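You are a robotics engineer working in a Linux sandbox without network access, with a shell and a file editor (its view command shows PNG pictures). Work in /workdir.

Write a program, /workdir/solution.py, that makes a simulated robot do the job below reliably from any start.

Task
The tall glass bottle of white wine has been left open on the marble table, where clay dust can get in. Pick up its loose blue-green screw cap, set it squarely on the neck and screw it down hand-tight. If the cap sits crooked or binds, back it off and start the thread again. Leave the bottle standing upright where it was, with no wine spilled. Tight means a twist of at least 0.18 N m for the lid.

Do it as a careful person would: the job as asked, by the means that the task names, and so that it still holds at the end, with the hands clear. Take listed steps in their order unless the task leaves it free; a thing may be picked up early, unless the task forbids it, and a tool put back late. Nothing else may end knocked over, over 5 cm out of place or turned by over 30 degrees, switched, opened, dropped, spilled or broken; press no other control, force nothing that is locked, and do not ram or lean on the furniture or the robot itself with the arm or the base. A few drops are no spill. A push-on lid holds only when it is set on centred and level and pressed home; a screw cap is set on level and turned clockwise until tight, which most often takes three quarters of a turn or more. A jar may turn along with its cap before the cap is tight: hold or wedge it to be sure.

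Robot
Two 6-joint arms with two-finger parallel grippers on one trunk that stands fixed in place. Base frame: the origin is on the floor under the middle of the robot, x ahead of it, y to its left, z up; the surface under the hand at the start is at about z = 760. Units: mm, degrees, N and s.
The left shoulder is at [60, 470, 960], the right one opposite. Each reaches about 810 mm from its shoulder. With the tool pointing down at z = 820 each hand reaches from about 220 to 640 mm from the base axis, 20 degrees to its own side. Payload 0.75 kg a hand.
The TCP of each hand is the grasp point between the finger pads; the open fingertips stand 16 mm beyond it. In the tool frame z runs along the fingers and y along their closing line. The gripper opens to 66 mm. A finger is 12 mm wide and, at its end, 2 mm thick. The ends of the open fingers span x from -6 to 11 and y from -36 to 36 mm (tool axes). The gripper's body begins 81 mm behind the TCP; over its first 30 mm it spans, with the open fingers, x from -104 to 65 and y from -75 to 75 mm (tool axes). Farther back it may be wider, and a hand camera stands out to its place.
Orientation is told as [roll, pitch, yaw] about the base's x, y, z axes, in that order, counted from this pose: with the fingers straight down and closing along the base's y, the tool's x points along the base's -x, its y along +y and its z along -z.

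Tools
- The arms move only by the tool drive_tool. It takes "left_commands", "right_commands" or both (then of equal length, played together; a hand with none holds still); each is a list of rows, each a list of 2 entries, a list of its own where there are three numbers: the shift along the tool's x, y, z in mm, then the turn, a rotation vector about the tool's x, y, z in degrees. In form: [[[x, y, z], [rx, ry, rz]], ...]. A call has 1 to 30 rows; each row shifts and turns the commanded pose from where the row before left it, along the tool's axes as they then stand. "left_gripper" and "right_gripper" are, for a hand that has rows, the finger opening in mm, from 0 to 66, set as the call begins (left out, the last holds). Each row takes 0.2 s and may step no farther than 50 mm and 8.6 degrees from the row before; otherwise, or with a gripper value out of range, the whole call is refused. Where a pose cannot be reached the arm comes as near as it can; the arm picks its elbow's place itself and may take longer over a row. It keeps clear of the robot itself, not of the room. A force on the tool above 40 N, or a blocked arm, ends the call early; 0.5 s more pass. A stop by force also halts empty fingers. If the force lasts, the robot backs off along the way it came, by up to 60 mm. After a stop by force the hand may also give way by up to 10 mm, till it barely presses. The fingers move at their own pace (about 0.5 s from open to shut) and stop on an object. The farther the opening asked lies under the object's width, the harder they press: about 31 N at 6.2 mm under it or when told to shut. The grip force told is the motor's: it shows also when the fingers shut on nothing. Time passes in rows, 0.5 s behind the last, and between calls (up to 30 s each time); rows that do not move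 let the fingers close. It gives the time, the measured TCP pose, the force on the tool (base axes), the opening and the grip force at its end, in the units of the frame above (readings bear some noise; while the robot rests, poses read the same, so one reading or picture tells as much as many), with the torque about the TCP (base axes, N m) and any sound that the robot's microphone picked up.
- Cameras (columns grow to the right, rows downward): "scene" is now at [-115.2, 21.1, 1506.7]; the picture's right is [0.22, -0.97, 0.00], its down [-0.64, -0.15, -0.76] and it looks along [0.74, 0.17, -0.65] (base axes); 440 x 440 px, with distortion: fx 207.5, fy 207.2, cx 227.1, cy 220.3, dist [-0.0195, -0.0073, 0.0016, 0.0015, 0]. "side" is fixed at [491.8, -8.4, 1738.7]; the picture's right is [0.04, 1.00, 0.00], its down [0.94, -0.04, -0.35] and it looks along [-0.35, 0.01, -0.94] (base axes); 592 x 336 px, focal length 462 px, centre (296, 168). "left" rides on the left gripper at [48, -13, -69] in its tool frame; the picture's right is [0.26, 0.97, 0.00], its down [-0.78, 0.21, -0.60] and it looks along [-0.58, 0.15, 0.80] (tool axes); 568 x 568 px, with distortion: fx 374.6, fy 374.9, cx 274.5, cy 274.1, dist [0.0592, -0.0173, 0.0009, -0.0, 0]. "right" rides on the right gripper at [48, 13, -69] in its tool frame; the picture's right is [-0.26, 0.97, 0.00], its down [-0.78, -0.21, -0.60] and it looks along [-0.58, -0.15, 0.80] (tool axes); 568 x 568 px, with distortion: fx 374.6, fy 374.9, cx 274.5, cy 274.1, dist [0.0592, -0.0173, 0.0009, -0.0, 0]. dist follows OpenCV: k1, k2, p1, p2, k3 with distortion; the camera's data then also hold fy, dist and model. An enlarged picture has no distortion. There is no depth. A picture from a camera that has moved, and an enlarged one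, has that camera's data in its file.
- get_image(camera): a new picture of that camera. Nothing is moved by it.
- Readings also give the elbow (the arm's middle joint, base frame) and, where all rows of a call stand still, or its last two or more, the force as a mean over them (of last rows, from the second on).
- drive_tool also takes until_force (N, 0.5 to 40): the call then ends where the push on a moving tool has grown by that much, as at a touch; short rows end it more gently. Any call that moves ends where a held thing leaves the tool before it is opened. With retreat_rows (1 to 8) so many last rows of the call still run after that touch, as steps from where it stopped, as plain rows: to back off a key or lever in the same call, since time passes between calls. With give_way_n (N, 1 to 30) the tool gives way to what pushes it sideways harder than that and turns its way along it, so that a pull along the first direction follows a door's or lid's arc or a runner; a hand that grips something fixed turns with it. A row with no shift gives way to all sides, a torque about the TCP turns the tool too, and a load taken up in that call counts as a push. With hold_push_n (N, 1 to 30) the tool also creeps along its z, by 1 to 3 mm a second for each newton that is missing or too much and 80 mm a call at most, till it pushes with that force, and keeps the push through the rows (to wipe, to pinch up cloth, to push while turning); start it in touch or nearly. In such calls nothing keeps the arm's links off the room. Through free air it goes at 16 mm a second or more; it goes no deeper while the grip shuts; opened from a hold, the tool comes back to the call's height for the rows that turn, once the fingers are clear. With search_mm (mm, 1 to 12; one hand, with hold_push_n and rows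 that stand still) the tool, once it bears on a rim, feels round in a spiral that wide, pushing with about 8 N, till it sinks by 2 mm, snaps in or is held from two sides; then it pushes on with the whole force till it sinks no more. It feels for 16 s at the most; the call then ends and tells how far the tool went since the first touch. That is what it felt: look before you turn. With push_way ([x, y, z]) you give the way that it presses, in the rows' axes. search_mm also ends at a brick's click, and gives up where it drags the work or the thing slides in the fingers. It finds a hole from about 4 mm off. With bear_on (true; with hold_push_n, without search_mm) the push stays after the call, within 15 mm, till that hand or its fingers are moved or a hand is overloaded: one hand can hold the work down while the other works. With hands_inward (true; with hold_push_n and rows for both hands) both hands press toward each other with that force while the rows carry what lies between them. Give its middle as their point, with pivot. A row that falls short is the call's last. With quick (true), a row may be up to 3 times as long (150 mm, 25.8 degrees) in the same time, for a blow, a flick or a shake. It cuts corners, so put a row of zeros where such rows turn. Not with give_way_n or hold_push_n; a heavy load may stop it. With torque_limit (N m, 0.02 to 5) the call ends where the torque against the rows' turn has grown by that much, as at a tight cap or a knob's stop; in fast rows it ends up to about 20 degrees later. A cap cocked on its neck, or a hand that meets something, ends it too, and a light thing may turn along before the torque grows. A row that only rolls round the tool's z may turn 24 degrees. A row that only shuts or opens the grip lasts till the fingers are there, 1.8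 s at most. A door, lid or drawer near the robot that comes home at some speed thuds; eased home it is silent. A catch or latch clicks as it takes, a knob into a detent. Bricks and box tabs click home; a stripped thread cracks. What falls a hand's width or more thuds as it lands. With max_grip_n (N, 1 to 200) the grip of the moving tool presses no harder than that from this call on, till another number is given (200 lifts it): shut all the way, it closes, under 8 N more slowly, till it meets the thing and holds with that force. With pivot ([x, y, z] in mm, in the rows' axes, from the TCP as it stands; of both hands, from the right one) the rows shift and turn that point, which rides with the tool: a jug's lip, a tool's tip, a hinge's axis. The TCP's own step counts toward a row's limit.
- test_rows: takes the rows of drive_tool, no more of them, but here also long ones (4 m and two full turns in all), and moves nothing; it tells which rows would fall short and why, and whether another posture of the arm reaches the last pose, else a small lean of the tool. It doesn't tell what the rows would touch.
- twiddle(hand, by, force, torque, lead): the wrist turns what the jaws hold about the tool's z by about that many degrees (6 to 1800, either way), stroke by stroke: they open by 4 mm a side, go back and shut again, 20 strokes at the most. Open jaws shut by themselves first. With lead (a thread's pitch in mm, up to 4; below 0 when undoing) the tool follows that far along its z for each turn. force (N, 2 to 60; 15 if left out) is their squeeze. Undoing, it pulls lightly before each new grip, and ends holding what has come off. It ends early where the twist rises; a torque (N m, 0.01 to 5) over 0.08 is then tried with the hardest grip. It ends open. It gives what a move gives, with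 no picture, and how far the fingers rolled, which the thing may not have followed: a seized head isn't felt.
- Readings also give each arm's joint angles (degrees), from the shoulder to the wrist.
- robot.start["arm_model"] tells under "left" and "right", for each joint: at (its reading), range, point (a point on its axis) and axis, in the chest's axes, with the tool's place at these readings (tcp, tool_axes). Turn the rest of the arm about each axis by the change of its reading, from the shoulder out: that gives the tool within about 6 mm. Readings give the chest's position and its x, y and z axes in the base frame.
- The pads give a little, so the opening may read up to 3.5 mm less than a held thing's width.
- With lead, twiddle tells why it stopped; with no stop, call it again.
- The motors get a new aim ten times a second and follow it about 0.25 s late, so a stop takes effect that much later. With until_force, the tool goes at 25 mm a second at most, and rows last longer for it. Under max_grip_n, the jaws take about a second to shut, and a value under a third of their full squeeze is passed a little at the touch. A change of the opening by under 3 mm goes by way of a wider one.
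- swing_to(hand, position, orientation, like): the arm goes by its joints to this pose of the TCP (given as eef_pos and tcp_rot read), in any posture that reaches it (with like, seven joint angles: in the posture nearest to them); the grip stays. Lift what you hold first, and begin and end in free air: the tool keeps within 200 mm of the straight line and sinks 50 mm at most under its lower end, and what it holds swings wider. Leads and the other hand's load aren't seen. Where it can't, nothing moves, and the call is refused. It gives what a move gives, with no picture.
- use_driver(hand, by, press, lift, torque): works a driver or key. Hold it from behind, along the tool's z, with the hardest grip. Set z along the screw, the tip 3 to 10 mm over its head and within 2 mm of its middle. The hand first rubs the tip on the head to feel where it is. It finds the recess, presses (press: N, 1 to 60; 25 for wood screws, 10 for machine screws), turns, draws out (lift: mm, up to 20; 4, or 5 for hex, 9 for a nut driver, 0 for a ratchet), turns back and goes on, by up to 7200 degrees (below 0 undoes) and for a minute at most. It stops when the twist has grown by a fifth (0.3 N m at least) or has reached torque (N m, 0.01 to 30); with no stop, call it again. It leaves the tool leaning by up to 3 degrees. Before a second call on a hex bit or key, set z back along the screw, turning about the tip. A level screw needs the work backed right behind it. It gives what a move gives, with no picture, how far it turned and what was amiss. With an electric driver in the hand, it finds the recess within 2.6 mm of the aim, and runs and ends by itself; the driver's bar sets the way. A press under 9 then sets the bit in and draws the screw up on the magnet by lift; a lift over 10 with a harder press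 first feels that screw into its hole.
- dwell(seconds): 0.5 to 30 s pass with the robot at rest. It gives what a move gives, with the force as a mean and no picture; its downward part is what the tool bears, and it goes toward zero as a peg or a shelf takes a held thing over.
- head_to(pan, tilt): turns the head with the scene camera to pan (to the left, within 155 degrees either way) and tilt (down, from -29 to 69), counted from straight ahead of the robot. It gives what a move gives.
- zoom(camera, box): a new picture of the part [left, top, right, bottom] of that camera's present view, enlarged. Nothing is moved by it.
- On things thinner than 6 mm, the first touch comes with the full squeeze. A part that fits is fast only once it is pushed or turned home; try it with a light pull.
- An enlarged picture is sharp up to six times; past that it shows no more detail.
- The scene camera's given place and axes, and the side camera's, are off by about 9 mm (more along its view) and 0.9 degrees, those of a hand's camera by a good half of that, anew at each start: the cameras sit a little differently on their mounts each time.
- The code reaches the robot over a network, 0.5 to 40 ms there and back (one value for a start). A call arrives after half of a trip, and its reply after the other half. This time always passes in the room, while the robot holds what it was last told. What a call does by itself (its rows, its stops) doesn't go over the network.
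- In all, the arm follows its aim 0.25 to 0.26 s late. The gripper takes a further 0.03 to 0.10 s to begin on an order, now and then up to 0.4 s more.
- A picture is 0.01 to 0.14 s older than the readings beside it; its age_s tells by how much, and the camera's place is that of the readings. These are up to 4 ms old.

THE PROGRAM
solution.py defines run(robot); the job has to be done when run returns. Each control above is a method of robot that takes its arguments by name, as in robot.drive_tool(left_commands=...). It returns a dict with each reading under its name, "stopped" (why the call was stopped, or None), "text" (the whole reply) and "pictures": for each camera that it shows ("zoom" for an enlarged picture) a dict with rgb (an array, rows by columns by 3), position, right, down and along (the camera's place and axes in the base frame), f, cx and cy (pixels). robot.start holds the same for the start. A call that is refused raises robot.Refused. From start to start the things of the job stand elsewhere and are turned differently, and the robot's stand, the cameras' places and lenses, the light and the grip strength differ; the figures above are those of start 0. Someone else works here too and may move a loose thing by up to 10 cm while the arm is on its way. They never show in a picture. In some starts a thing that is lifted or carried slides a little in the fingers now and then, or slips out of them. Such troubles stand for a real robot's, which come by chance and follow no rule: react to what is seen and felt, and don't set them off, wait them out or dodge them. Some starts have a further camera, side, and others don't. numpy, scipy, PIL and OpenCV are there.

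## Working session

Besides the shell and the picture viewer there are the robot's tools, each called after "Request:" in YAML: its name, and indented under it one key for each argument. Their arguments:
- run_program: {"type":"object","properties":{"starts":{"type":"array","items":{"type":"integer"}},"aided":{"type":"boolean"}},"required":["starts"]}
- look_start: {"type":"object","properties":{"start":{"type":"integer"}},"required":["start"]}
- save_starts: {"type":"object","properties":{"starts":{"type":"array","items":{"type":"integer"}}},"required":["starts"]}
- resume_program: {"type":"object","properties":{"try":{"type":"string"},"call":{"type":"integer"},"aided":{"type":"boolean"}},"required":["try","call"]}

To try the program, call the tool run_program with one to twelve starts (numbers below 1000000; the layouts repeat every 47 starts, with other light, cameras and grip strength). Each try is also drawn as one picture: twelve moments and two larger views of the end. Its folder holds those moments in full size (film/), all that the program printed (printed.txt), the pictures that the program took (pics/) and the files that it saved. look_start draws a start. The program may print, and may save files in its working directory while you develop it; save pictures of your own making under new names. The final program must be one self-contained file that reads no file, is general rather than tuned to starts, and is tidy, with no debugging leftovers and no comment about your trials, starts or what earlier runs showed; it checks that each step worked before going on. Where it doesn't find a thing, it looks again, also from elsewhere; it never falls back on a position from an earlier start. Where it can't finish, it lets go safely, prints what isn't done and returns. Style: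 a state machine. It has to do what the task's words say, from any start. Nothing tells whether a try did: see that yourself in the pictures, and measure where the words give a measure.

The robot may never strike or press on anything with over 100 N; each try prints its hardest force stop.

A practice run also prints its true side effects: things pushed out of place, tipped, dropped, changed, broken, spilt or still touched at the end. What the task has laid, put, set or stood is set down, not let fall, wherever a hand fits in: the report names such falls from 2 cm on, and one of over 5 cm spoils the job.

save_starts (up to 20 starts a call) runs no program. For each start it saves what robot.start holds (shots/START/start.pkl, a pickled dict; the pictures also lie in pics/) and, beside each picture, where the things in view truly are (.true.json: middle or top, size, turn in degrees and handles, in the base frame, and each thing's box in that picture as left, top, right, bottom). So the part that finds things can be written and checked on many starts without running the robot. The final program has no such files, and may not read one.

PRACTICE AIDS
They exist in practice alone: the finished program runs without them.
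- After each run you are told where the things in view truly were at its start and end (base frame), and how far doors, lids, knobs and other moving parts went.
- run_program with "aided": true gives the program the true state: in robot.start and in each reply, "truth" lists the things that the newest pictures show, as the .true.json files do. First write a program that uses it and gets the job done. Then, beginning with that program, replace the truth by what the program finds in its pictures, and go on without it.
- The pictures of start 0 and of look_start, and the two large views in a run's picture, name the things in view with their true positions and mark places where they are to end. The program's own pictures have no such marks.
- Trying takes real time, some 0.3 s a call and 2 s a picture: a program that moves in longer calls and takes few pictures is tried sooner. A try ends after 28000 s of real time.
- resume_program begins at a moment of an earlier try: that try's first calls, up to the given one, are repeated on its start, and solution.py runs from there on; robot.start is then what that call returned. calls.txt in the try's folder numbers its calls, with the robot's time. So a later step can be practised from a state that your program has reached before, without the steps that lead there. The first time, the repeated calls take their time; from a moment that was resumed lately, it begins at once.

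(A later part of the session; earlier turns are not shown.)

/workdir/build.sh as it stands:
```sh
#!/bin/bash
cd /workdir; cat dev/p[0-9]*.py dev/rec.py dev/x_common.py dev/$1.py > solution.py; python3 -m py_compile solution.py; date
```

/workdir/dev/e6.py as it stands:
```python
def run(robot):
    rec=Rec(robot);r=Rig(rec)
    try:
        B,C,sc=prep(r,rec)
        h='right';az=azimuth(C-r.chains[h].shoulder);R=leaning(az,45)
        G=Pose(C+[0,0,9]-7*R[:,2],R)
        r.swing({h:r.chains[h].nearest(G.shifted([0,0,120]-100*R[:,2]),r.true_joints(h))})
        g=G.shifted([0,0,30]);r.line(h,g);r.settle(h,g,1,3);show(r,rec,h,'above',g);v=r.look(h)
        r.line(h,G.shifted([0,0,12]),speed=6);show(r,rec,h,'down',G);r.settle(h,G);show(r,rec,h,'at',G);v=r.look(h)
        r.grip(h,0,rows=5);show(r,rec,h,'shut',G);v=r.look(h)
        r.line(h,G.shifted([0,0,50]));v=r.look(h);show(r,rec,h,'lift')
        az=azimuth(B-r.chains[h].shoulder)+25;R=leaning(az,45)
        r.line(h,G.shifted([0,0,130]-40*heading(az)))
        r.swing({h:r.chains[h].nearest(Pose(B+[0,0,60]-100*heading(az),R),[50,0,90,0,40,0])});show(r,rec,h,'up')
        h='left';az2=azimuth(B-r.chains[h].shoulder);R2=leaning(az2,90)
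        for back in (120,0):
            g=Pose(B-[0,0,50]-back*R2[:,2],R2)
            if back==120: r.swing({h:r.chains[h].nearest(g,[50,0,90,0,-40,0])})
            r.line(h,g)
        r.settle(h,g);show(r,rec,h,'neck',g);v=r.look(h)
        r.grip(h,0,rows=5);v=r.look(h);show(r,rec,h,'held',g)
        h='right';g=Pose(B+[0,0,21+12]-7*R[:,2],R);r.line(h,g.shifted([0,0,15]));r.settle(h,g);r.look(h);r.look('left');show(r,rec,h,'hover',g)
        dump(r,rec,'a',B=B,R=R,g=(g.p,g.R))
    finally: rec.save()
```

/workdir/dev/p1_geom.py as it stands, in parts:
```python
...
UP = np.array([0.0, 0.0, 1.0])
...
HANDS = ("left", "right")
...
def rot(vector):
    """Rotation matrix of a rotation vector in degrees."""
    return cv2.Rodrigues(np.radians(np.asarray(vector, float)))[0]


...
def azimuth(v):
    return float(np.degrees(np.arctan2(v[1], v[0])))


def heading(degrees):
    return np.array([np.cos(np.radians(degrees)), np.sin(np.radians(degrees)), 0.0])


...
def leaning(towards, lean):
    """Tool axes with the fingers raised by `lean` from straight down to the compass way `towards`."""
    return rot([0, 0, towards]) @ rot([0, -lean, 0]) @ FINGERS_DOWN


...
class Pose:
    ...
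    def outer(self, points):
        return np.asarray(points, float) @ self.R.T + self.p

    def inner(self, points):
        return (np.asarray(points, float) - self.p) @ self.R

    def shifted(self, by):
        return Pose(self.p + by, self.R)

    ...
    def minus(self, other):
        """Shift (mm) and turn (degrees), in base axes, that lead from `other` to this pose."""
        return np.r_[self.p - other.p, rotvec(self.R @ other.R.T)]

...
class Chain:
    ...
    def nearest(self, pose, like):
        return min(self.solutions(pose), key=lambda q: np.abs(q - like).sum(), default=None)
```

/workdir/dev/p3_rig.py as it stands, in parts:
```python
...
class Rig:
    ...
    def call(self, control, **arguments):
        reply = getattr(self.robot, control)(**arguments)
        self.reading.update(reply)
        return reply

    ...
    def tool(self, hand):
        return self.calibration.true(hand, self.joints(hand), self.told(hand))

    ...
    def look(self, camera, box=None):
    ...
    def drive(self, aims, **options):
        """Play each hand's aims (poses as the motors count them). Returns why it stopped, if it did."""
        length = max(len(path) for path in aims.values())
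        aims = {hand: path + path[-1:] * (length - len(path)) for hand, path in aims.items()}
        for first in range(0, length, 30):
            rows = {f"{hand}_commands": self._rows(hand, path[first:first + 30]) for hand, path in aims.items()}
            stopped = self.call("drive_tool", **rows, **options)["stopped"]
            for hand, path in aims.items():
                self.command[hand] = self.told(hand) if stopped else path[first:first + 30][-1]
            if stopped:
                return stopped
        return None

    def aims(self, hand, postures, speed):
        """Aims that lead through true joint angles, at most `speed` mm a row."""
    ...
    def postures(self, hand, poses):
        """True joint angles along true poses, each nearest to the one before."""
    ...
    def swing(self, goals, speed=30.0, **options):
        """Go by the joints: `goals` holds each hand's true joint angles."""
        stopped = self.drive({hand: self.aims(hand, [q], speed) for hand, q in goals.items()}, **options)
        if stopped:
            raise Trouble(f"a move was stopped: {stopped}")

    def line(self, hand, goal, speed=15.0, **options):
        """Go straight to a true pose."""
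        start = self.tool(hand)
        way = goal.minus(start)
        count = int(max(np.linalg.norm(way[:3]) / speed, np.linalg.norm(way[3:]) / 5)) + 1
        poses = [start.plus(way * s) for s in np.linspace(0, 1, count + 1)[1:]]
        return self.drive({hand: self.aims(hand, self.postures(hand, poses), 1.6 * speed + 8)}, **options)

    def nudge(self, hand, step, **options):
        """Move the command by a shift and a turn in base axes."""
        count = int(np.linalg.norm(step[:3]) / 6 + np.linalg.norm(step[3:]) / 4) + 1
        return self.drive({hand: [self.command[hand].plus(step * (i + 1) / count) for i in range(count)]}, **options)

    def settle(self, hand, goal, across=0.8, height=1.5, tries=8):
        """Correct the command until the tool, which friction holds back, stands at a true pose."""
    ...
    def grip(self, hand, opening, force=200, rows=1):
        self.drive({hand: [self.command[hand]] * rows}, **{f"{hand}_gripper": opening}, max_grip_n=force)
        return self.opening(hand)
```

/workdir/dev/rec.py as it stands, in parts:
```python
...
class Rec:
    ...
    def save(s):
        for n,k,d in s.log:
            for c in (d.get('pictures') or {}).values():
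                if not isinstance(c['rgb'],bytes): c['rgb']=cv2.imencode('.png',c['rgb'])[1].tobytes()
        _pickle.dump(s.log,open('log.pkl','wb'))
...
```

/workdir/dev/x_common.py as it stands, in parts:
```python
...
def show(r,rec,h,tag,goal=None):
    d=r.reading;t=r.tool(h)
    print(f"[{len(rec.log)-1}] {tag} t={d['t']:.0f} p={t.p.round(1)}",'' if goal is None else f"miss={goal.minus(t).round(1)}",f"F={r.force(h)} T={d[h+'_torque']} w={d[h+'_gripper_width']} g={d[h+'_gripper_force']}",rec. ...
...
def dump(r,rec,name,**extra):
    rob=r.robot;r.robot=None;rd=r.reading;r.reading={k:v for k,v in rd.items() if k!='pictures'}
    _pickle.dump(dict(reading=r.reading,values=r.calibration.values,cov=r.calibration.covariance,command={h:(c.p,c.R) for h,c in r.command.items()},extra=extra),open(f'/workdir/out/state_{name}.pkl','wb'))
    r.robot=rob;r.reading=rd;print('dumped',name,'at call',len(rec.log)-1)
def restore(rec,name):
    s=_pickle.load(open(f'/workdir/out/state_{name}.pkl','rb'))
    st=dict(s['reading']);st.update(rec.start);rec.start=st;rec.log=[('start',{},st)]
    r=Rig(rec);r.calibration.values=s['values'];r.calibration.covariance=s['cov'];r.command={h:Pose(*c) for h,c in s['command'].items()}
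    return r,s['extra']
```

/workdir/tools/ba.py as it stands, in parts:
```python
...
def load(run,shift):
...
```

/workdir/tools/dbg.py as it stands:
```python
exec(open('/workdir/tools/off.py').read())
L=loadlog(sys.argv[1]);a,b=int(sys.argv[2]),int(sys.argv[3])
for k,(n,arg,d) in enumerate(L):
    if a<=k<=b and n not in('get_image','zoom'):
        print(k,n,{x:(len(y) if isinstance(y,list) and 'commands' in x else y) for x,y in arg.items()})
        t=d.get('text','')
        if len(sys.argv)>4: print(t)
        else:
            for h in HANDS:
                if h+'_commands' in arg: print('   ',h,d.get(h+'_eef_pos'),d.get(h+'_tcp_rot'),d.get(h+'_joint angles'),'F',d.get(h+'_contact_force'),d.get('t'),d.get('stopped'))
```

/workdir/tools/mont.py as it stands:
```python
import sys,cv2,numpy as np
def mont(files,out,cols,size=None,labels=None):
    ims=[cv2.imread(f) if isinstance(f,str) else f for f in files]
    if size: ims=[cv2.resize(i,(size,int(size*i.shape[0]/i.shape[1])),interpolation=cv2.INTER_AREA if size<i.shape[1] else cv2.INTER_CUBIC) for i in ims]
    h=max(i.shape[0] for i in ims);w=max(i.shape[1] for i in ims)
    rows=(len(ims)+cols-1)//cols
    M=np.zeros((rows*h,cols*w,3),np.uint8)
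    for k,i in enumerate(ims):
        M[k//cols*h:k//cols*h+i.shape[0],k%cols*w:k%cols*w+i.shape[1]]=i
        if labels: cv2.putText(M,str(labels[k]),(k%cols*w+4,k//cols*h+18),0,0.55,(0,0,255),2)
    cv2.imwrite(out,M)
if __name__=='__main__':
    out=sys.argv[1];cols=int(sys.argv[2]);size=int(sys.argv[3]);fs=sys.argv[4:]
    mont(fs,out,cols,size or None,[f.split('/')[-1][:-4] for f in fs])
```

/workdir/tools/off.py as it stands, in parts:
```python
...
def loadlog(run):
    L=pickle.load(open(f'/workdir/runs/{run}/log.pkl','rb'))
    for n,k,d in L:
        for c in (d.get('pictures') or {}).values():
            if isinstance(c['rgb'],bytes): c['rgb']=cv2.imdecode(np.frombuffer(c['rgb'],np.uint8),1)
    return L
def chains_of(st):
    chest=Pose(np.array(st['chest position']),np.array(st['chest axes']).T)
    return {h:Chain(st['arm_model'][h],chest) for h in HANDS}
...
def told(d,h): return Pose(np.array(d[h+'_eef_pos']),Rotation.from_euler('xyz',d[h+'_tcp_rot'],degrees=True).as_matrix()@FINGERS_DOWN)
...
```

View /workdir/runs/010_start0/film.png

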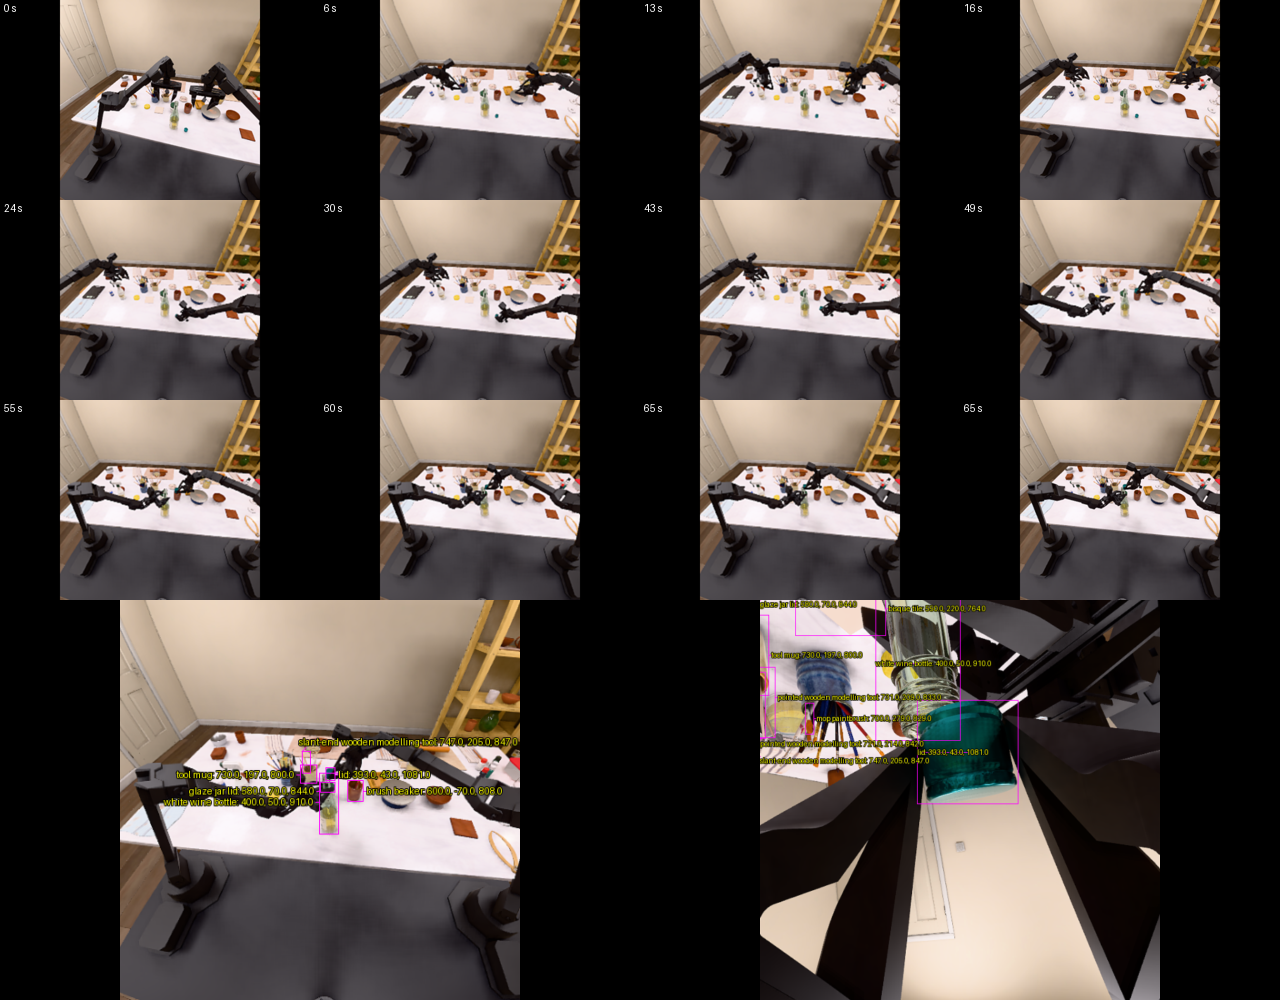

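```bash
cd /workdir && python3 tools/dbg.py 010_start0 46 50 v | grep -v '^left\|^chest\|^head'; cat > tools/cmd.py <<'EOF'
exec(open('/workdir/tools/off.py').read())
L=loadlog(sys.argv[1]);ch=chains_of(L[0][2])
cmd={h:told(L[0][2],h) for h in HANDS}
for k,(n,arg,d) in enumerate(L):
    if n=='drive_tool' and 'refused' not in d:
        for h in HANDS:
            if h+'_commands' in arg:
                for s,t in arg[h+'_commands']: cmd[h]=cmd[h]*Pose(np.array(s),rot(t))
                print(k,h,len(arg[h+'_commands']),'cmd',cmd[h].p.round(1),'told-cmd',told(d,h).minus(cmd[h]).round(1),d[h+'_contact_force'],d['t'],d['stopped'] or '')
                if d['stopped']: cmd[h]=told(d,h)
EOF
python3 tools/cmd.py 010_start0
```

```text
46 drive_tool {'right_commands': 5, 'right_gripper': 0, 'max_grip_n': 200}
t: 37.8
right_eef_pos: [370.4, -86.8, 772.7]
right_tcp_rot: [1.1, -42.1, 49.3]
right_contact_force: [-0.9, 0.2, 4.2]
right_mean force: [-0.16, 0.51, 3.87]
right_torque: [0.01, -0.02, -0.03]
right_gripper_width: 31.2
right_gripper_force: 30.9
right_joint angles: [51.0, 32.3, 0.0, 118.0, 0.3, -12.5, 1.0]
right_elbow: [195.3, -307.1, 1181.6]
right joints allow a turn about the tool's z of: [170.0, -180.0]
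48 drive_tool {'right_commands': 4}
t: 39.2
right_eef_pos: [368.6, -86.1, 813.0]
right_tcp_rot: [1.5, -41.2, 49.2]
right_contact_force: [5.4, 5.3, -9.5]
right_torque: [0.28, -0.26, 0.07]
right_gripper_width: 31.2
right_gripper_force: 31.1
right_joint angles: [51.1, 25.6, 0.0, 118.0, -2.9, -4.7, 4.3]
right_elbow: [173.7, -327.1, 1206.3]
right joints allow a turn about the tool's z of: [180.0, -180.0]
50 drive_tool {'right_commands': 20}
t: 43.1
right_eef_pos: [373.8, -109.6, 876.4]
right_tcp_rot: [-0.1, -44.0, 49.2]
right_contact_force: [9.1, 12.7, -5.4]
right_torque: [-0.44, 0.23, -0.06]
right_gripper_width: 31.2
right_gripper_force: 30.6
right_joint angles: [49.0, 14.2, 0.0, 121.9, -12.4, -0.1, 12.2]
right_elbow: [146.6, -370.9, 1236.6]
right hand out of reach, approached as far as the arm can: row 17 (row 17: the arm can't take that pose from this posture; short by 5.0 mm and 0.0 degrees)
right joints allow a turn about the tool's z of: [220.0, -350.0]
2 left 7 cmd [ 273.3  191.8 1149.9] told-cmd [ 1.8 -4.  -5.7  0.6  0.7  0.1] [8.8, -14.0, 10.6] 3.1 
2 right 7 cmd [ 265.7 -150.5 1150. ] told-cmd [ 0.1  1.5 -4.6 -0.4  0.3 -0.1] [8.9, 15.2, 12.6] 3.1 
5 left 6 cmd [ 344.8  302.1 1129.9] told-cmd [ 2.6  1.5 -3.3 -0.2  1.2 -0.2] [11.7, -5.2, 8.4] 4.9 
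5 right 6 cmd [ 354.1 -262.4 1129.9] told-cmd [ 2.6  1.6 -5.  -0.   0.8 -0.1] [11.8, 6.6, 8.9] 4.9 
8 left 4 cmd [ 340.6  212.8 1124.9] told-cmd [ 2.6  1.9 -4.1  0.4  0.9 -0.2] [10.8, -6.7, 7.3] 6.4 
8 right 4 cmd [ 338.4 -169.1 1124.9] told-cmd [ 1.6 -1.9 -3.9 -0.4  0.7 -0.1] [10.6, 9.1, 8.5] 6.4 
11 left 10 cmd [ 227.4  196.5 1129.9] told-cmd [-2.   1.3 -2.8 -0.5  0.  -0.1] [0.9, 4.3, -6.8] 9.1 
11 right 10 cmd [ 217.6 -157.5 1129.9] told-cmd [-0.8 -3.   0.3  0.3 -0.3  0. ] [0.3, -11.6, -9.7] 9.1 
14 left 6 cmd [ 313.4  308.3 1160. ] told-cmd [-4.1  1.3 -0.1 -0.7 -0.6 -0.1] [-9.0, 5.9, -11.5] 10.8 
14 right 6 cmd [ 322.8 -270.3 1160. ] told-cmd [-4.3 -2.6 -0.7  0.6 -0.5  0.2] [-10.6, -8.0, -12.6] 10.8 
17 left 10 cmd [ 326.6  242.2 1139.9] told-cmd [ 2.6  1.7 -3.9  0.1  0.9  0.4] [10.3, -8.2, 8.8] 13.4 
17 right 10 cmd [ 327.6 -200.3 1139.9] told-cmd [ 2.7  0.1 -3.5 -0.2  0.7 -0.4] [10.2, 10.2, 10.0] 13.4 
20 left 9 cmd [ 402.3  328.  1129.9] told-cmd [ 3.5  0.7 -4.3 -0.   1.3 -0.2] [12.3, -3.9, 7.7] 15.7 
20 right 9 cmd [ 415.7 -287.  1129.9] told-cmd [ 0.6  0.9 -5.2  0.1  0.8  0.5] [12.5, 6.3, 8.6] 15.7 
26 right 9 cmd [ 327.1 -138.7  965.1] told-cmd [ 2.1  0.5  8.6  0.9 -0.1 -0.5] [2.2, 1.4, 7.2] 20.0 
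27 right 16 cmd [370.3 -86.  803.4] told-cmd [-2.1 -2.1  3.4  0.   0.  -0.2] [-8.3, -10.9, 6.5] 23.7 
28 right 1 cmd [372.  -84.  800.7] told-cmd [-2.2 -0.1  2.7  0.   0.   0.1] [-7.2, -8.6, 6.7] 24.4 
29 right 1 cmd [372.6 -85.7 800.8] told-cmd [-1.3  0.7  2.6  0.1 -0.1  0.5] [-3.1, -2.2, 4.8] 25.1 
30 right 1 cmd [372.1 -86.7 800.8] told-cmd [-0.6  1.7  2.6  0.2 -0.   0.6] [-2.4, -5.2, 4.0] 25.8 
31 right 1 cmd [371.3 -87.6 800.9] told-cmd [ 0.3  2.6  2.5  0.3 -0.   0.6] [-0.5, -0.1, 3.5] 26.5 
32 right 1 cmd [370.4 -88.6 801. ] told-cmd [ 2.7  1.7  2.4  0.3  0.1 -0.3] [0.9, -1.7, 0.9] 27.2 
33 right 1 cmd [367.8 -87.6 801.1] told-cmd [ 3.4  2.   1.8  0.1 -0.2 -0. ] [5.0, 7.3, 0.9] 28.0 
34 right 1 cmd [367.  -87.8 801.6] told-cmd [ 2.8  1.3  0.3  0.  -0.1 -0.1] [6.0, 6.0, 0.3] 28.7 
36 right 3 cmd [370.2 -86.2 785.4] told-cmd [-0.6  0.1  2.7 -0.3  0.1 -0. ] [-8.4, -9.3, 6.5] 29.8 
37 right 3 cmd [370.7 -86.3 773.1] told-cmd [-1.   1.2  3.7  0.   0.1  0.2] [-8.3, -8.2, 7.1] 30.9 
38 right 1 cmd [371.2 -87.4 770.3] told-cmd [ 0.3  1.6  5.1  0.4 -0.   0.4] [-5.9, -4.5, 6.7] 31.6 
39 right 1 cmd [370.2 -88.  768.7] told-cmd [ 2.5  1.   5.6  0.6  0.  -0.2] [-4.8, -6.9, 5.1] 32.4 
40 right 1 cmd [368.1 -87.5 768. ] told-cmd [ 3.2  1.5  6.4  0.8 -0.  -0.5] [0.9, -1.1, 5.7] 33.1 
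41 right 1 cmd [367.1 -87.8 767.2] told-cmd [ 2.7  3.2  6.9  0.6 -0.5 -0.1] [1.3, 3.5, 5.3] 33.8 
42 right 1 cmd [367.3 -89.3 766.7] told-cmd [ 2.2  4.9  7.4  0.9 -0.6  0.4] [-1.3, 0.8, 3.3] 34.5 
43 right 1 cmd [368.1 -91.1 766.2] told-cmd [ 1.7  5.3  7.2  0.9 -0.5  0.4] [0.4, 3.2, 3.7] 35.2 
44 right 1 cmd [368.5 -91.6 766.3] told-cmd [ 2.7  4.5  6.9  0.7 -0.7  0. ] [2.3, 1.9, 3.3] 35.9 
46 right 5 cmd [368.5 -91.6 766.3] told-cmd [ 1.9  4.8  6.4  0.8 -0.4  0.2] [-0.9, 0.2, 4.2] 37.8 
48 right 4 cmd [370.5 -85.7 823.4] told-cmd [ -1.9  -0.4 -10.4  -0.5   0.9   0. ] [5.4, 5.3, -9.5] 39.2 
50 right 20 cmd [ 372.8 -119.2  912.4] told-cmd [  1.    9.6 -36.   -1.6   0.8  -0.5] [9.1, 12.7, -5.4] 43.1 
51 right 12 cmd [ 379.5  -64.8 1105.3] told-cmd [  3.9  12.7 -44.7  -2.2   1.5  -0.6] [-2.4, -0.2, -9.5] 46.3 
52 left 13 cmd [ 306.4  129.5 1008.2] told-cmd [-0.5  0.8  5.3 -0.7 -0.3  0.2] [1.8, -0.6, 8.5] 49.4 
53 left 1 cmd [ 306.4  129.5 1008.2] told-cmd [-1.9  1.   4.8 -0.8 -0.3 -0. ] [1.0, 0.0, 8.9] 50.1 
54 left 9 cmd [ 377.9   33.  1006.3] told-cmd [-2.3  2.4  4.2 -0.6 -0.1  0.1] [-8.2, 10.7, 2.8] 52.5 
55 left 1 cmd [ 379.9   31.  1002.9] told-cmd [-2.   1.1  5.1 -0.4 -0.2  0.1] [-7.7, 10.7, 2.8] 53.2 
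56 left 1 cmd [ 379.9   31.8 1001.5] told-cmd [-1.8  0.1  6.2 -0.3 -0.3  0.2] [-6.7, 9.1, 4.2] 53.9 
57 left 1 cmd [ 379.8   32.8 1000.4] told-cmd [-1.6 -0.7  7.  -0.2 -0.2  0.1] [-3.8, 4.7, 6.4] 54.6 
58 left 1 cmd [379.5  33.6 999.6] told-cmd [-1.5 -1.2  8.5 -0.7 -0.2  0.1] [1.1, -2.9, 6.9] 55.3 
59 left 1 cmd [379.4  34.1 998.2] told-cmd [-1.3 -0.8  8.5 -0.9 -0.4  0.1] [1.3, -3.5, 7.0] 56.0 
61 left 5 cmd [379.4  34.1 998.2] told-cmd [-1.3 -1.1  7.9 -0.7 -0.5 -0.2] [0.2, -1.0, 6.0] 58.0 
63 right 7 cmd [ 394.6   28.4 1096.1] told-cmd [ 24.6 -10.3 -35.5  -2.7  -0.4  -2.5] [5.3, 4.8, 2.2] 60.2 stopped in row 7 (right hand): the force on the tool passed its limit at 40 N (the readings are from after the stop); the commanded pose is now the measured one
64 right 6 cmd [ 397.8   26.2 1078.2] told-cmd [ 12.6  -7.9 -14.9  -1.5   0.2  -1.2] [21.1, 14.3, 5.3] 62.0 
65 right 5 cmd [ 383.9   34.2 1093.5] told-cmd [  2.7  -1.4 -18.5  -1.7   1.2   0.2] [-2.3, -2.5, -9.4] 63.6 
66 right 2 cmd [ 390.6   30.3 1099. ] told-cmd [ -1.1   1.3 -18.9  -1.7   1.5   0.2] [1.0, 2.0, -6.2] 64.5 
67 right 2 cmd [ 394.8   27.5 1100.1] told-cmd [ -0.3   1.2 -18.1  -1.6   1.4   0.5] [4.8, 6.9, -2.1] 65.4 
```

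```bash
cd /workdir && python3 - <<'EOF'
import re
s=open('dev/p3_rig.py').read()
s=s.replace('''            stopped = self.call("drive_tool", **rows, **options)["stopped"]
''','''            reply = self.call("drive_tool", **rows, **options)
            stopped = reply["stopped"] or ("out of reach" if "out of reach" in reply["text"] else None)
''')
open('dev/p3_rig.py','w').write(s)
s=open('dev/e6.py').read()
s=s.replace("r.line(h,G.shifted([0,0,130]-40*heading(az)))","r.swing({h:r.chains[h].nearest(G.shifted([0,0,200]-80*heading(az-25)),[50,0,90,0,40,0])})")
open('dev/e6.py','w').write(s)
exec(open('/workdir/tools/off.py').read())
ch=chains_of(pickle.load(open('shots/0/start.pkl','rb')))
print(ch['right'].limits)
EOF
./build.sh e6
```

```text
[[-175.  175.]
 [-104.   70.]
 [   2.  178.]
 [-175.  175.]
 [-105.  126.]
 [-175.  175.]]
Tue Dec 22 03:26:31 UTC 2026
```

Request:
run_program:
  starts: [0]
  aided: true

```text
start 0: the program ran to its end; ended at 53 s after 58 calls; force stops 0; side effects: wine bottle is still touched; wine bottle/cap is still touched; wine bottle/cap does not stay where it was left; picture: runs/011_start0/film.png
truly, at the start (base frame, mm): white wine bottle middle [389.0, 41.0, 908.0], turned 18.0 degrees; lid middle [370.0, -70.0, 772.0], turned -180.0 degrees; glaze jar lid middle [580.0, 70.0, 844.0], turned -90.0 degrees; stirring stick middle [579.0, -80.0, 853.0], turned -177.0 degrees; glaze brush middle [571.0, -70.0, 854.0], turned -174.0 degrees
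truly, at the end (base frame, mm): white wine bottle middle [391.0, 41.0, 908.0], turned 18.0 degrees; lid middle [388.0, 44.0, 1080.0], turned -150.0 degrees; glaze jar lid middle [580.0, 70.0, 844.0], turned -90.0 degrees; stirring stick middle [579.0, -80.0, 853.0], turned -177.0 degrees; glaze brush middle [571.0, -70.0, 854.0], turned -174.0 degrees; glaze jar middle [580.0, 70.0, 804.0], turned -90.0 degrees; brush beaker middle [600.0, -70.0, 808.0], turned -180.0 degrees; bisque tile middle [550.0, 220.0, 764.0], turned -176.0 degrees; round paintbrush middle [715.0, 166.0, 827.0], turned 175.0 degrees; round-end wooden modelling tool middle [725.0, 161.0, 832.0], turned -159.0 degrees; wedge-end wooden modelling tool middle [738.0, 164.0, 837.0], turned 177.0 degrees; pointed wooden modelling tool middle [721.0, 214.0, 842.0], turned -153.0 degrees; pointed wooden modelling tool middle [731.0, 209.0, 833.0], turned -173.0 degrees; slant-end wooden modelling tool middle [747.0, 205.0, 847.0], turned -150.0 degrees; tool mug middle [730.0, 197.0, 800.0], turned 64.0 degrees; mop paintbrush middle [700.0, 279.0, 829.0], turned -162.0 degrees
truly, parts that move: small spray bottle trigger turns from 0 (shut) to 20 (open) degrees: -0 at the start, -0 to -0 on the way, -0 at the end; banding wheel top turns from 0 (shut) to 360 (open) degrees: 0 at the start, 0 to 0 on the way, 0 at the end
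[ 59  69  74  88  54 104  34  22  43  52  88 110  52  56  41  28]
[-0.773, -0.597, -0.288, 1.247, 2.7, 2.542, -2.493, 0.082, 2.8, 0.123, -0.394, -0.121, 0.699, -0.397, -0.186, -0.277, -1.912, -0.889, -2.157, 2.609, 0.496, -0.217, -0.774, -0.369, 2.693, 7.307, -0.276, 0.481, -0.689, -0.879]
[28] above t=25 p=[367.  -73.6 816.4] miss=[-0.  -0.3 -0.4 -0.2  0.1  0. ] F=[-7.8 -9.2  6.7] T=[-0.31, 0.28, -0.05] w=65.9 g=0.2 B([389 41 908.0] yaw 18 tilt 0 ) C([370 -70 772.0] yaw -180 tilt 0 ) 
[30] down t=26 p=[368.  -72.5 804.1] miss=[ -1.   -1.4 -18.2  -0.7   0.5   0. ] F=[-1.3 -0.2  5.7] T=[-0.26, 0.27, -0.05] w=65.9 g=0.1 B([389 41 908.0] yaw 18 tilt 0 ) C([370 -70 772.0] yaw -180 tilt 0 ) 
[38] at t=32 p=[367.9 -73.8 785.8] miss=[-0.9 -0.1  0.1  0.   0.2  0.1] F=[-0.8  0.   1.9] T=[0.36, -0.25, -0.07] w=65.9 g=0.0 B([389 41 908.0] yaw 18 tilt 0 ) C([370 -70 772.0] yaw -180 tilt 0 ) 
[40] shut t=34 p=[366.4 -73.1 785.3] miss=[ 0.5 -0.8  0.6  0.1  0.2 -0.4] F=[2.7 6.1 1.1] T=[-0.2, 0.18, -0.05] w=31.4 g=31.0 B([389 41 908.0] yaw 18 tilt 0 ) C([368 -68 772.0] yaw -179 tilt 0 ) 
[43] lift t=35 p=[365.6 -74.4 825.9]  F=[ 4.7  4.4 -9.2] T=[0.28, -0.27, 0.05] w=31.4 g=30.6 B([389 41 908.0] yaw 18 tilt 0 ) C([368 -70 813.0] yaw -180 tilt 1 ) 
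[45] up t=39 p=[ 370.8  -62.  1116.1]  F=[-12.6  -9.   -8.6] T=[0.07, -0.24, -0.16] w=31.4 g=31.6 B([389 41 908.0] yaw 18 tilt 0 ) C([370 -55 1103.0] yaw -150 tilt 0 ) 
[50] neck t=47 p=[ 389.5   40.4 1006.6] miss=[-0.5  0.6 -0.6  0.2 -0.1  0.2] F=[-8.6  9.6  2.6] T=[-0.35, -0.29, 0.05] w=66.0 g=0.0 B([389 41 908.0] yaw 18 tilt 0 ) C([371 -54 1105.0] yaw -150 tilt 1 ) 
[53] held t=48 p=[ 389.8   39.8 1006.8] miss=[-0.8  1.2 -0.8  0.1  0.1  0.1] F=[-7.4  8.6  3.3] T=[-0.27, -0.22, -0.1] w=25.6 g=31.2 B([391 42 908.0] yaw 18 tilt 1 ) C([370 -54 1104.0] yaw -150 tilt 1 ) 
[58] hover t=52 p=[ 388.6   36.7 1093.5] miss=[-0.2 -0.6  0.5 -0.1  0.3  0.2] F=[5.5 4.8 8.9] T=[-0.41, 0.2, 0.15] w=31.4 g=31.3 B([391 41 908.0] yaw 18 tilt 1 ) C([388 44 1080.0] yaw -150 tilt 0 ) 
dumped a at call 58
```

```bash
cd /workdir && cat > dev/e7.py <<'EOF'
def run(robot):
    rec=Rec(robot);r,x=restore(rec,'a');h='right';g=Pose(*x['g'])
    try:
        g=g.shifted([3,-2.5,0])
        r.settle(h,g);r.look(h);show(r,rec,h,'hover',g)
        for k in range(16):
            m=g.minus(r.tool(h));m[:2]*=.8;m[2]=-3;m[3:]*=.5
            r.nudge(h,m);r.look(h);show(r,rec,h,f'down lag={r.told(h).minus(r.command[h])[:3].round(1)}',g)
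        r.look('left')
        dump(r,rec,'b',**x)
    finally: rec.save()
EOF
./build.sh e7
```

```text
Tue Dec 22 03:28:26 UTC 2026
```

Request:
resume_program:
  try: "runs/011_start0"
  call: 58
  aided: true

```text
start 0: the program ran to its end; ended at 70 s after 42 calls; force stops 0; side effects: wine bottle is still touched; wine bottle/cap is still touched; picture: runs/012_start0/film.png
truly, at the start (base frame, mm): white wine bottle middle [389.0, 41.0, 908.0], turned 18.0 degrees; lid middle [370.0, -70.0, 772.0], turned -180.0 degrees; glaze jar lid middle [580.0, 70.0, 844.0], turned -90.0 degrees; stirring stick middle [579.0, -80.0, 853.0], turned -177.0 degrees; glaze brush middle [571.0, -70.0, 854.0], turned -174.0 degrees
truly, at the end (base frame, mm): white wine bottle middle [390.0, 41.0, 908.0], turned 18.0 degrees; lid middle [391.0, 41.0, 1051.0], turned -149.0 degrees; glaze jar lid middle [580.0, 70.0, 844.0], turned -90.0 degrees; brush beaker middle [600.0, -70.0, 808.0], turned -180.0 degrees; bisque tile middle [550.0, 220.0, 764.0], turned -176.0 degrees; pointed wooden modelling tool middle [721.0, 214.0, 842.0], turned -153.0 degrees; pointed wooden modelling tool middle [731.0, 209.0, 833.0], turned -173.0 degrees; tool mug middle [730.0, 197.0, 800.0], turned 64.0 degrees; slant-end wooden modelling tool middle [747.0, 205.0, 847.0], turned -150.0 degrees; mop paintbrush middle [700.0, 279.0, 829.0], turned -162.0 degrees; round paintbrush middle [666.0, 332.0, 847.0], turned -148.0 degrees; small round sponge middle [560.0, 360.0, 774.0]; banding wheel top middle [610.0, -290.0, 817.0], turned to 0.0 degrees (shut 0.0, open 360.0); flat paintbrush middle [709.0, 284.0, 834.0], turned -163.0 degrees; detail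 paintbrush middle [714.0, 291.0, 849.0], turned -125.0 degrees; round paintbrush middle [711.0, 306.0, 836.0], turned 170.0 degrees
truly, parts that move: small spray bottle trigger turns from 0 (shut) to 20 (open) degrees: -0 at the start, -0 to -0 on the way, -0 at the end; banding wheel top turns from 0 (shut) to 360 (open) degrees: 0 at the start, 0 to 0 on the way, 0 at the end
1 1057.0] yaw -150 tilt 1 ) 
[21] down lag=[ 3.4  0.3 -7. ] t=62 p=[ 391.9   33.5 1065.1] miss=[-0.6  0.1 28.9  0.5 -0.5  0.4] F=[12.4 13.6  7.2] T=[-0.4, 0.22, 0.21] w=31.5 g=31.1 B([390 41 908.0] yaw 18 tilt 0 ) C([391 41 1052.0] yaw -150 tilt 0 ) 
[23] down lag=[ 3.9  0.3 -5.4] t=63 p=[ 392.1   33.5 1063.6] miss=[-0.7  0.1 30.3 -0.1 -0.4  0.2] F=[17.3 15.9  9.7] T=[-0.46, 0.27, 0.21] w=31.4 g=30.8 B([391 41 908.0] yaw 18 tilt 0 ) C([391 41 1051.0] yaw -150 tilt 0 ) 
[25] down lag=[ 4.2  0.1 -2.6] t=64 p=[ 391.8   33.2 1063.5] miss=[-0.5  0.4 30.5 -0.7  0.   0.4] F=[16.  15.  10.6] T=[-0.44, 0.39, 0.26] w=31.4 g=31.0 B([390 41 908.0] yaw 18 tilt 0 ) C([391 41 1051.0] yaw -150 tilt 0 ) 
[27] down lag=[ 4.6 -0.2  0.4] t=65 p=[ 391.8   33.2 1063.5] miss=[-0.4  0.4 30.5 -0.7  0.1  0.4] F=[6.3 6.3 3.8] T=[0.19, 0.15, -0.23] w=31.4 g=31.2 B([390 41 908.0] yaw 18 tilt 0 ) C([391 41 1051.0] yaw -150 tilt 0 ) 
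[29] down lag=[ 5.  -0.6  3.4] t=65 p=[ 391.8   33.1 1063.5] miss=[-0.5  0.5 30.5 -0.8  0.2  0.4] F=[14.  13.8 11.8] T=[-0.36, 0.42, 0.2] w=31.4 g=31.1 B([390 41 908.0] yaw 18 tilt 0 ) C([391 41 1051.0] yaw -150 tilt 0 ) 
[31] down lag=[ 5.2 -1.   6.4] t=66 p=[ 391.7   33.1 1063.5] miss=[-0.4  0.5 30.5 -0.7  0.3  0.3] F=[11.7  8.1 11.1] T=[-0.09, 0.38, 0.12] w=31.4 g=30.8 B([390 41 908.0] yaw 18 tilt 0 ) C([391 41 1051.0] yaw -150 tilt 0 ) 
[33] down lag=[ 5.4 -1.5  9.4] t=67 p=[ 391.6   33.  1063.5] miss=[-0.3  0.6 30.5 -0.6  0.4  0.4] F=[7.  4.8 8.7] T=[0.17, 0.34, 0.05] w=31.4 g=30.7 B([390 41 908.0] yaw 18 tilt 0 ) C([391 41 1051.0] yaw -150 tilt 0 ) 
[35] down lag=[ 5.5 -2.1 12.5] t=68 p=[ 391.4   32.8 1063.6] miss=[-0.1  0.8 30.4 -0.5  0.4  0.2] F=[ 0.  -2.9  5.3] T=[0.39, -0.09, -0.32] w=31.4 g=31.5 B([390 41 908.0] yaw 18 tilt 0 ) C([391 41 1051.0] yaw -150 tilt 0 ) 
[37] down lag=[ 5.3 -2.9 15.6] t=68 p=[ 391.2   32.7 1063.6] miss=[ 0.2  0.9 30.3 -0.2  0.5 -0.2] F=[-10.1 -13.9  -1.6] T=[0.61, -0.17, -0.34] w=31.4 g=31.1 B([390 41 908.0] yaw 18 tilt 0 ) C([390 40 1051.0] yaw -150 tilt 0 ) 
[39] down lag=[ 5.2 -3.8 18.6] t=69 p=[ 391.2   32.6 1063.6] miss=[ 0.1  1.  30.3 -0.2  0.5 -0.1] F=[-4.  -8.4  6.4] T=[-0.06, 0.25, 0.02] w=31.4 g=31.0 B([390 41 908.0] yaw 18 tilt 0 ) C([390 40 1051.0] yaw -150 tilt 0 ) 
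[41] down lag=[ 5.3 -4.4 21.6] t=70 p=[ 391.4   32.8 1063.6] miss=[-0.   0.8 30.3 -0.3  0.5 -0.2] F=[ -7.  -11.9   7.5] T=[-0.32, 0.1, 0.01] w=31.4 g=30.8 B([390 41 908.0] yaw 18 tilt 0 ) C([391 41 1051.0] yaw -149 tilt 0 ) 
dumped b at call 42
```

```bash
cd /workdir && cat runs/012_start0/printed.txt | head -12; ls runs/012_start0/pics | head -60 | tr '\n' ' '; F=$(ls runs/012_start0/pics/*right.png); set -- $F; python3 tools/mont.py out/m.png 3 500 $2 $4 $6 $8 ${18} $(ls runs/012_start0/pics/*left.png | tail -1)
```

```text
[9] hover t=58 p=[ 391.2   35.1 1091.1] miss=[ 0.2 -1.5  2.8 -0.1  0.1 -0.2] F=[0.9 1.2 1.4] T=[0.1, -0.17, -0.14] w=31.5 g=31.4 B([391 41 908.0] yaw 18 tilt 1 ) C([391 43 1078.0] yaw -149 tilt 0 ) 
[11] down lag=[ 0.1  0.3 -0.1] t=59 p=[ 390.4   34.3 1087.1] miss=[ 1.  -0.7  6.9  0.1 -0.2 -0.5] F=[8.6 9.5 7.5] T=[-0.4, 0.19, 0.21] w=31.5 g=31.4 B([391 41 908.0] yaw 18 tilt 1 ) C([390 42 1074.0] yaw -149 tilt 0 ) 
[13] down lag=[-0.   1.   0.6] t=60 p=[ 391.    34.4 1084.8] miss=[ 0.4 -0.8  9.2  0.1 -0.2 -0.3] F=[8.8 9.5 7.7] T=[-0.28, 0.35, 0.19] w=31.5 g=31.3 B([391 41 908.0] yaw 18 tilt 1 ) C([390 42 1072.0] yaw -149 tilt 0 ) 
[15] down lag=[0.8 1.1 0.6] t=60 p=[ 392.1   33.8 1081.7] miss=[-0.8 -0.2 12.2  0.2 -0.  -0.1] F=[8.4 9.7 7.3] T=[-0.36, 0.23, 0.19] w=31.5 g=30.6 B([391 41 908.0] yaw 18 tilt 1 ) C([391 41 1069.0] yaw -149 tilt 0 ) 
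[17] down lag=[ 1.7  0.8 -1.5] t=61 p=[ 392.5   33.3 1076.6] miss=[-1.1  0.3 17.3  0.4 -0.2 -0.1] F=[10.9 11.2  8.4] T=[-0.38, 0.2, 0.19] w=31.5 g=30.9 B([391 41 908.0] yaw 18 tilt 1 ) C([392 41 1063.0] yaw -150 tilt 0 ) 
[19] down lag=[ 3.2  0.4 -5.2] t=62 p=[ 393.2   33.2 1069.9] miss=[-1.9  0.4 24.   0.3 -0.3  0.4] F=[12.3 13.8  6.9] T=[-0.39, 0.21, 0.17] w=31.5 g=30.8 B([391 41 908.0] yaw 18 tilt 1 ) C([392 41 1057.0] yaw -150 tilt 1 ) 
[21] down lag=[ 3.4  0.3 -7. ] t=62 p=[ 391.9   33.5 1065.1] miss=[-0.6  0.1 28.9  0.5 -0.5  0.4] F=[12.4 13.6  7.2] T=[-0.4, 0.22, 0.21] w=31.5 g=31.1 B([390 41 908.0] yaw 18 tilt 0 ) C([391 41 1052.0] yaw -150 tilt 0 ) 
[23] down lag=[ 3.9  0.3 -5.4] t=63 p=[ 392.1   33.5 1063.6] miss=[-0.7  0.1 30.3 -0.1 -0.4  0.2] F=[17.3 15.9  9.7] T=[-0.46, 0.27, 0.21] w=31.4 g=30.8 B([391 41 908.0] yaw 18 tilt 0 ) C([391 41 1051.0] yaw -150 tilt 0 ) 
[25] down lag=[ 4.2  0.1 -2.6] t=64 p=[ 391.8   33.2 1063.5] miss=[-0.5  0.4 30.5 -0.7  0.   0.4] F=[16.  15.  10.6] T=[-0.44, 0.39, 0.26] w=31.4 g=31.0 B([390 41 908.0] yaw 18 tilt 0 ) C([391 41 1051.0] yaw -150 tilt 0 ) 
[27] down lag=[ 4.6 -0.2  0.4] t=65 p=[ 391.8   33.2 1063.5] miss=[-0.4  0.4 30.5 -0.7  0.1  0.4] F=[6.3 6.3 3.8] T=[0.19, 0.15, -0.23] w=31.4 g=31.2 B([390 41 908.0] yaw 18 tilt 0 ) C([391 41 1051.0] yaw -150 tilt 0 ) 
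[29] down lag=[ 5.  -0.6  3.4] t=65 p=[ 391.8   33.1 1063.5] miss=[-0.5  0.5 30.5 -0.8  0.2  0.4] F=[14.  13.8 11.8] T=[-0.36, 0.42, 0.2] w=31.4 g=31.1 B([390 41 908.0] yaw 18 tilt 0 ) C([391 41 1051.0] yaw -150 tilt 0 ) 
[31] down lag=[ 5.2 -1.   6.4] t=66 p=[ 391.7   33.1 1063.5] miss=[-0.4  0.5 30.5 -0.7  0.3  0.3] F=[11.7  8.1 11.1] T=[-0.09, 0.38, 0.12] w=31.4 g=30.8 B([390 41 908.0] yaw 18 tilt 0 ) C([391 41 1051.0] yaw -150 tilt 0 ) 
067_left.json 067_left.png 077_right.json 077_right.png 080_right.json 080_right.png 082_right.json 082_right.png 084_right.json 084_right.png 086_right.json 086_right.png 088_right.json 088_right.png 090_right.json 090_right.png 092_right.json 092_right.png 095_right.json 095_right.png 097_right.json 097_right.png 099_right.json 099_right.png 101_right.json 101_right.png 103_right.json 103_right.png 105_right.json 105_right.png 107_right.json 107_right.png 110_right.json 110_right.png 112_right.json 112_right.png 113_left.json 113_left.png 
```

View /workdir/out/m.png

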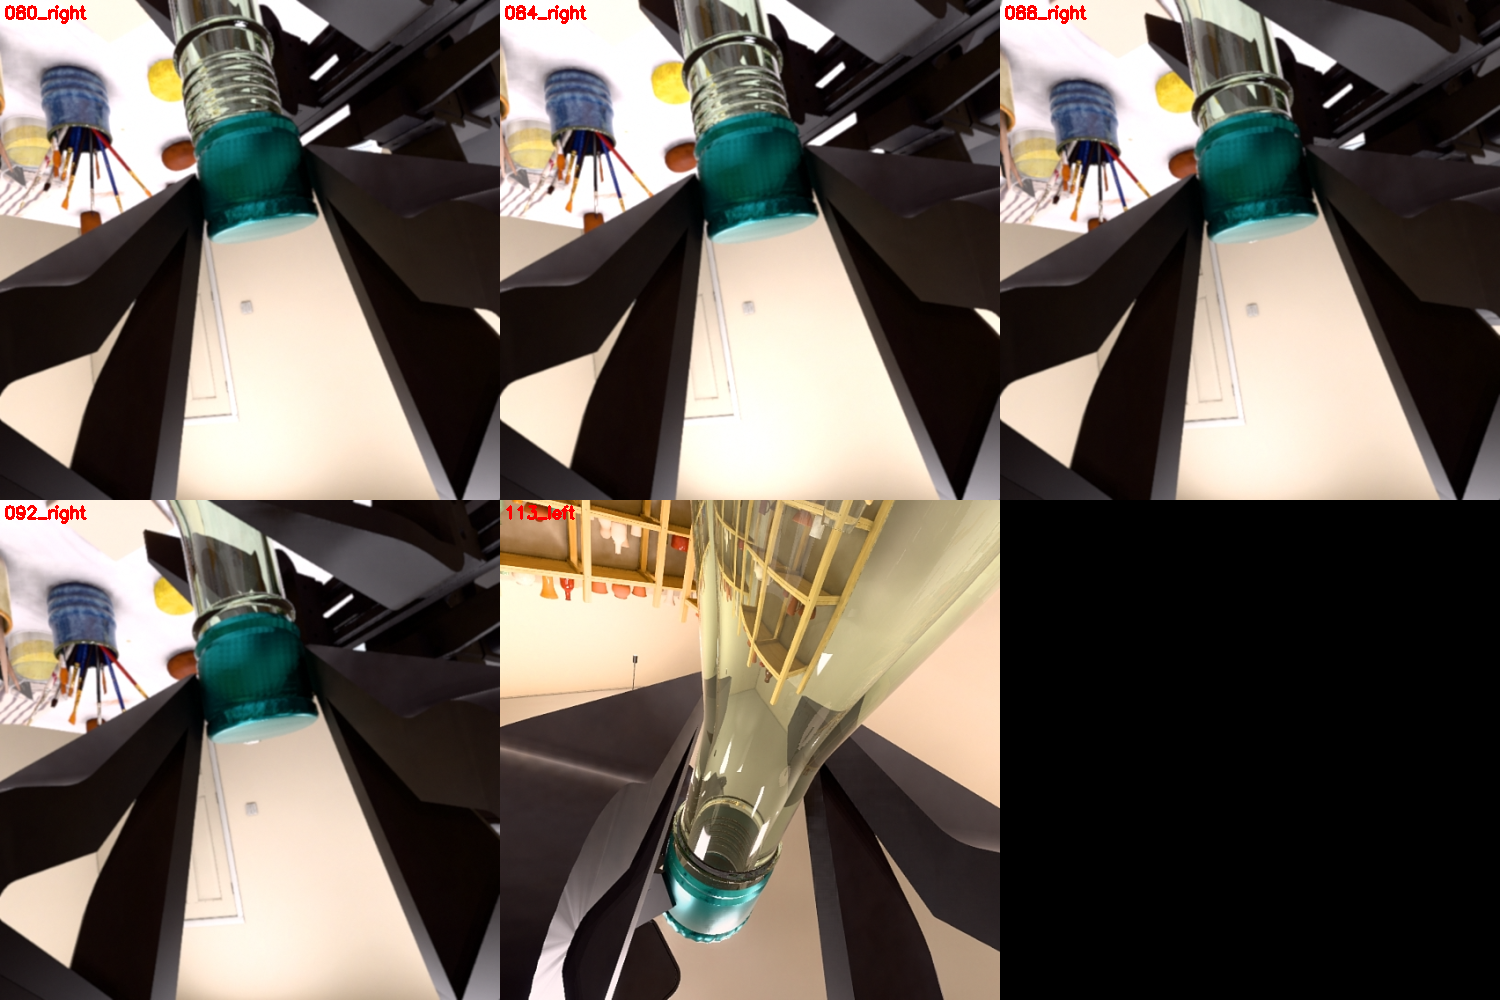

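```bash
cd /workdir && tail -2 runs/012_start0/calls.txt; cat > dev/e8.py <<'EOF'
def run(robot):
    rec=Rec(robot);r,x=restore(rec,'b');h='right'
    def sh(tag):
        r.look(h);d=r.reading
        show(r,rec,h,f"{tag} az={azimuth(r.tool(h).R[:,2]):.1f} lag={r.told(h).minus(r.command[h]).round(1)}");print('      L',r.tool('left').p.round(1),d['left_torque'],[l for l in r.last.split('\n') if 'sound' in l or 'heard' in l])
    try:
        axis=np.array([390.5,41,1051.]);start=r.tool(h)
        local=start.inner(axis)
        def arc(by,press,n=None,**o):
            t=r.tool(h);a=t.outer(local);a[:2]=axis[:2];n=n or int(abs(by)/5)+1
            az=azimuth(t.R[:,2])
            poses=[]
            for i in range(n):
                R=leaning(az+by*(i+1)/n,45);poses.append(Pose(a-R@local-press*UP,R))
            return r.drive({h:r.aims(h,r.postures(h,poses),30)},**o)
        for k in range(9):
            for j in range(2): arc(-25,10);r.last=r.reading['text'];sh('turn')
            r.grip(h,44,rows=2);arc(50,0);
            R=leaning(azimuth(start.R[:,2]),45);g=Pose(axis-R@local,R);r.settle(h,g,1.5,2);sh('back')
            r.grip(h,0,rows=4)
    finally: rec.save()
EOF
./build.sh e8
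```

```text
99 69.7 s get_image
100 69.7 s get_image
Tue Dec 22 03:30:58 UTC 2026
```

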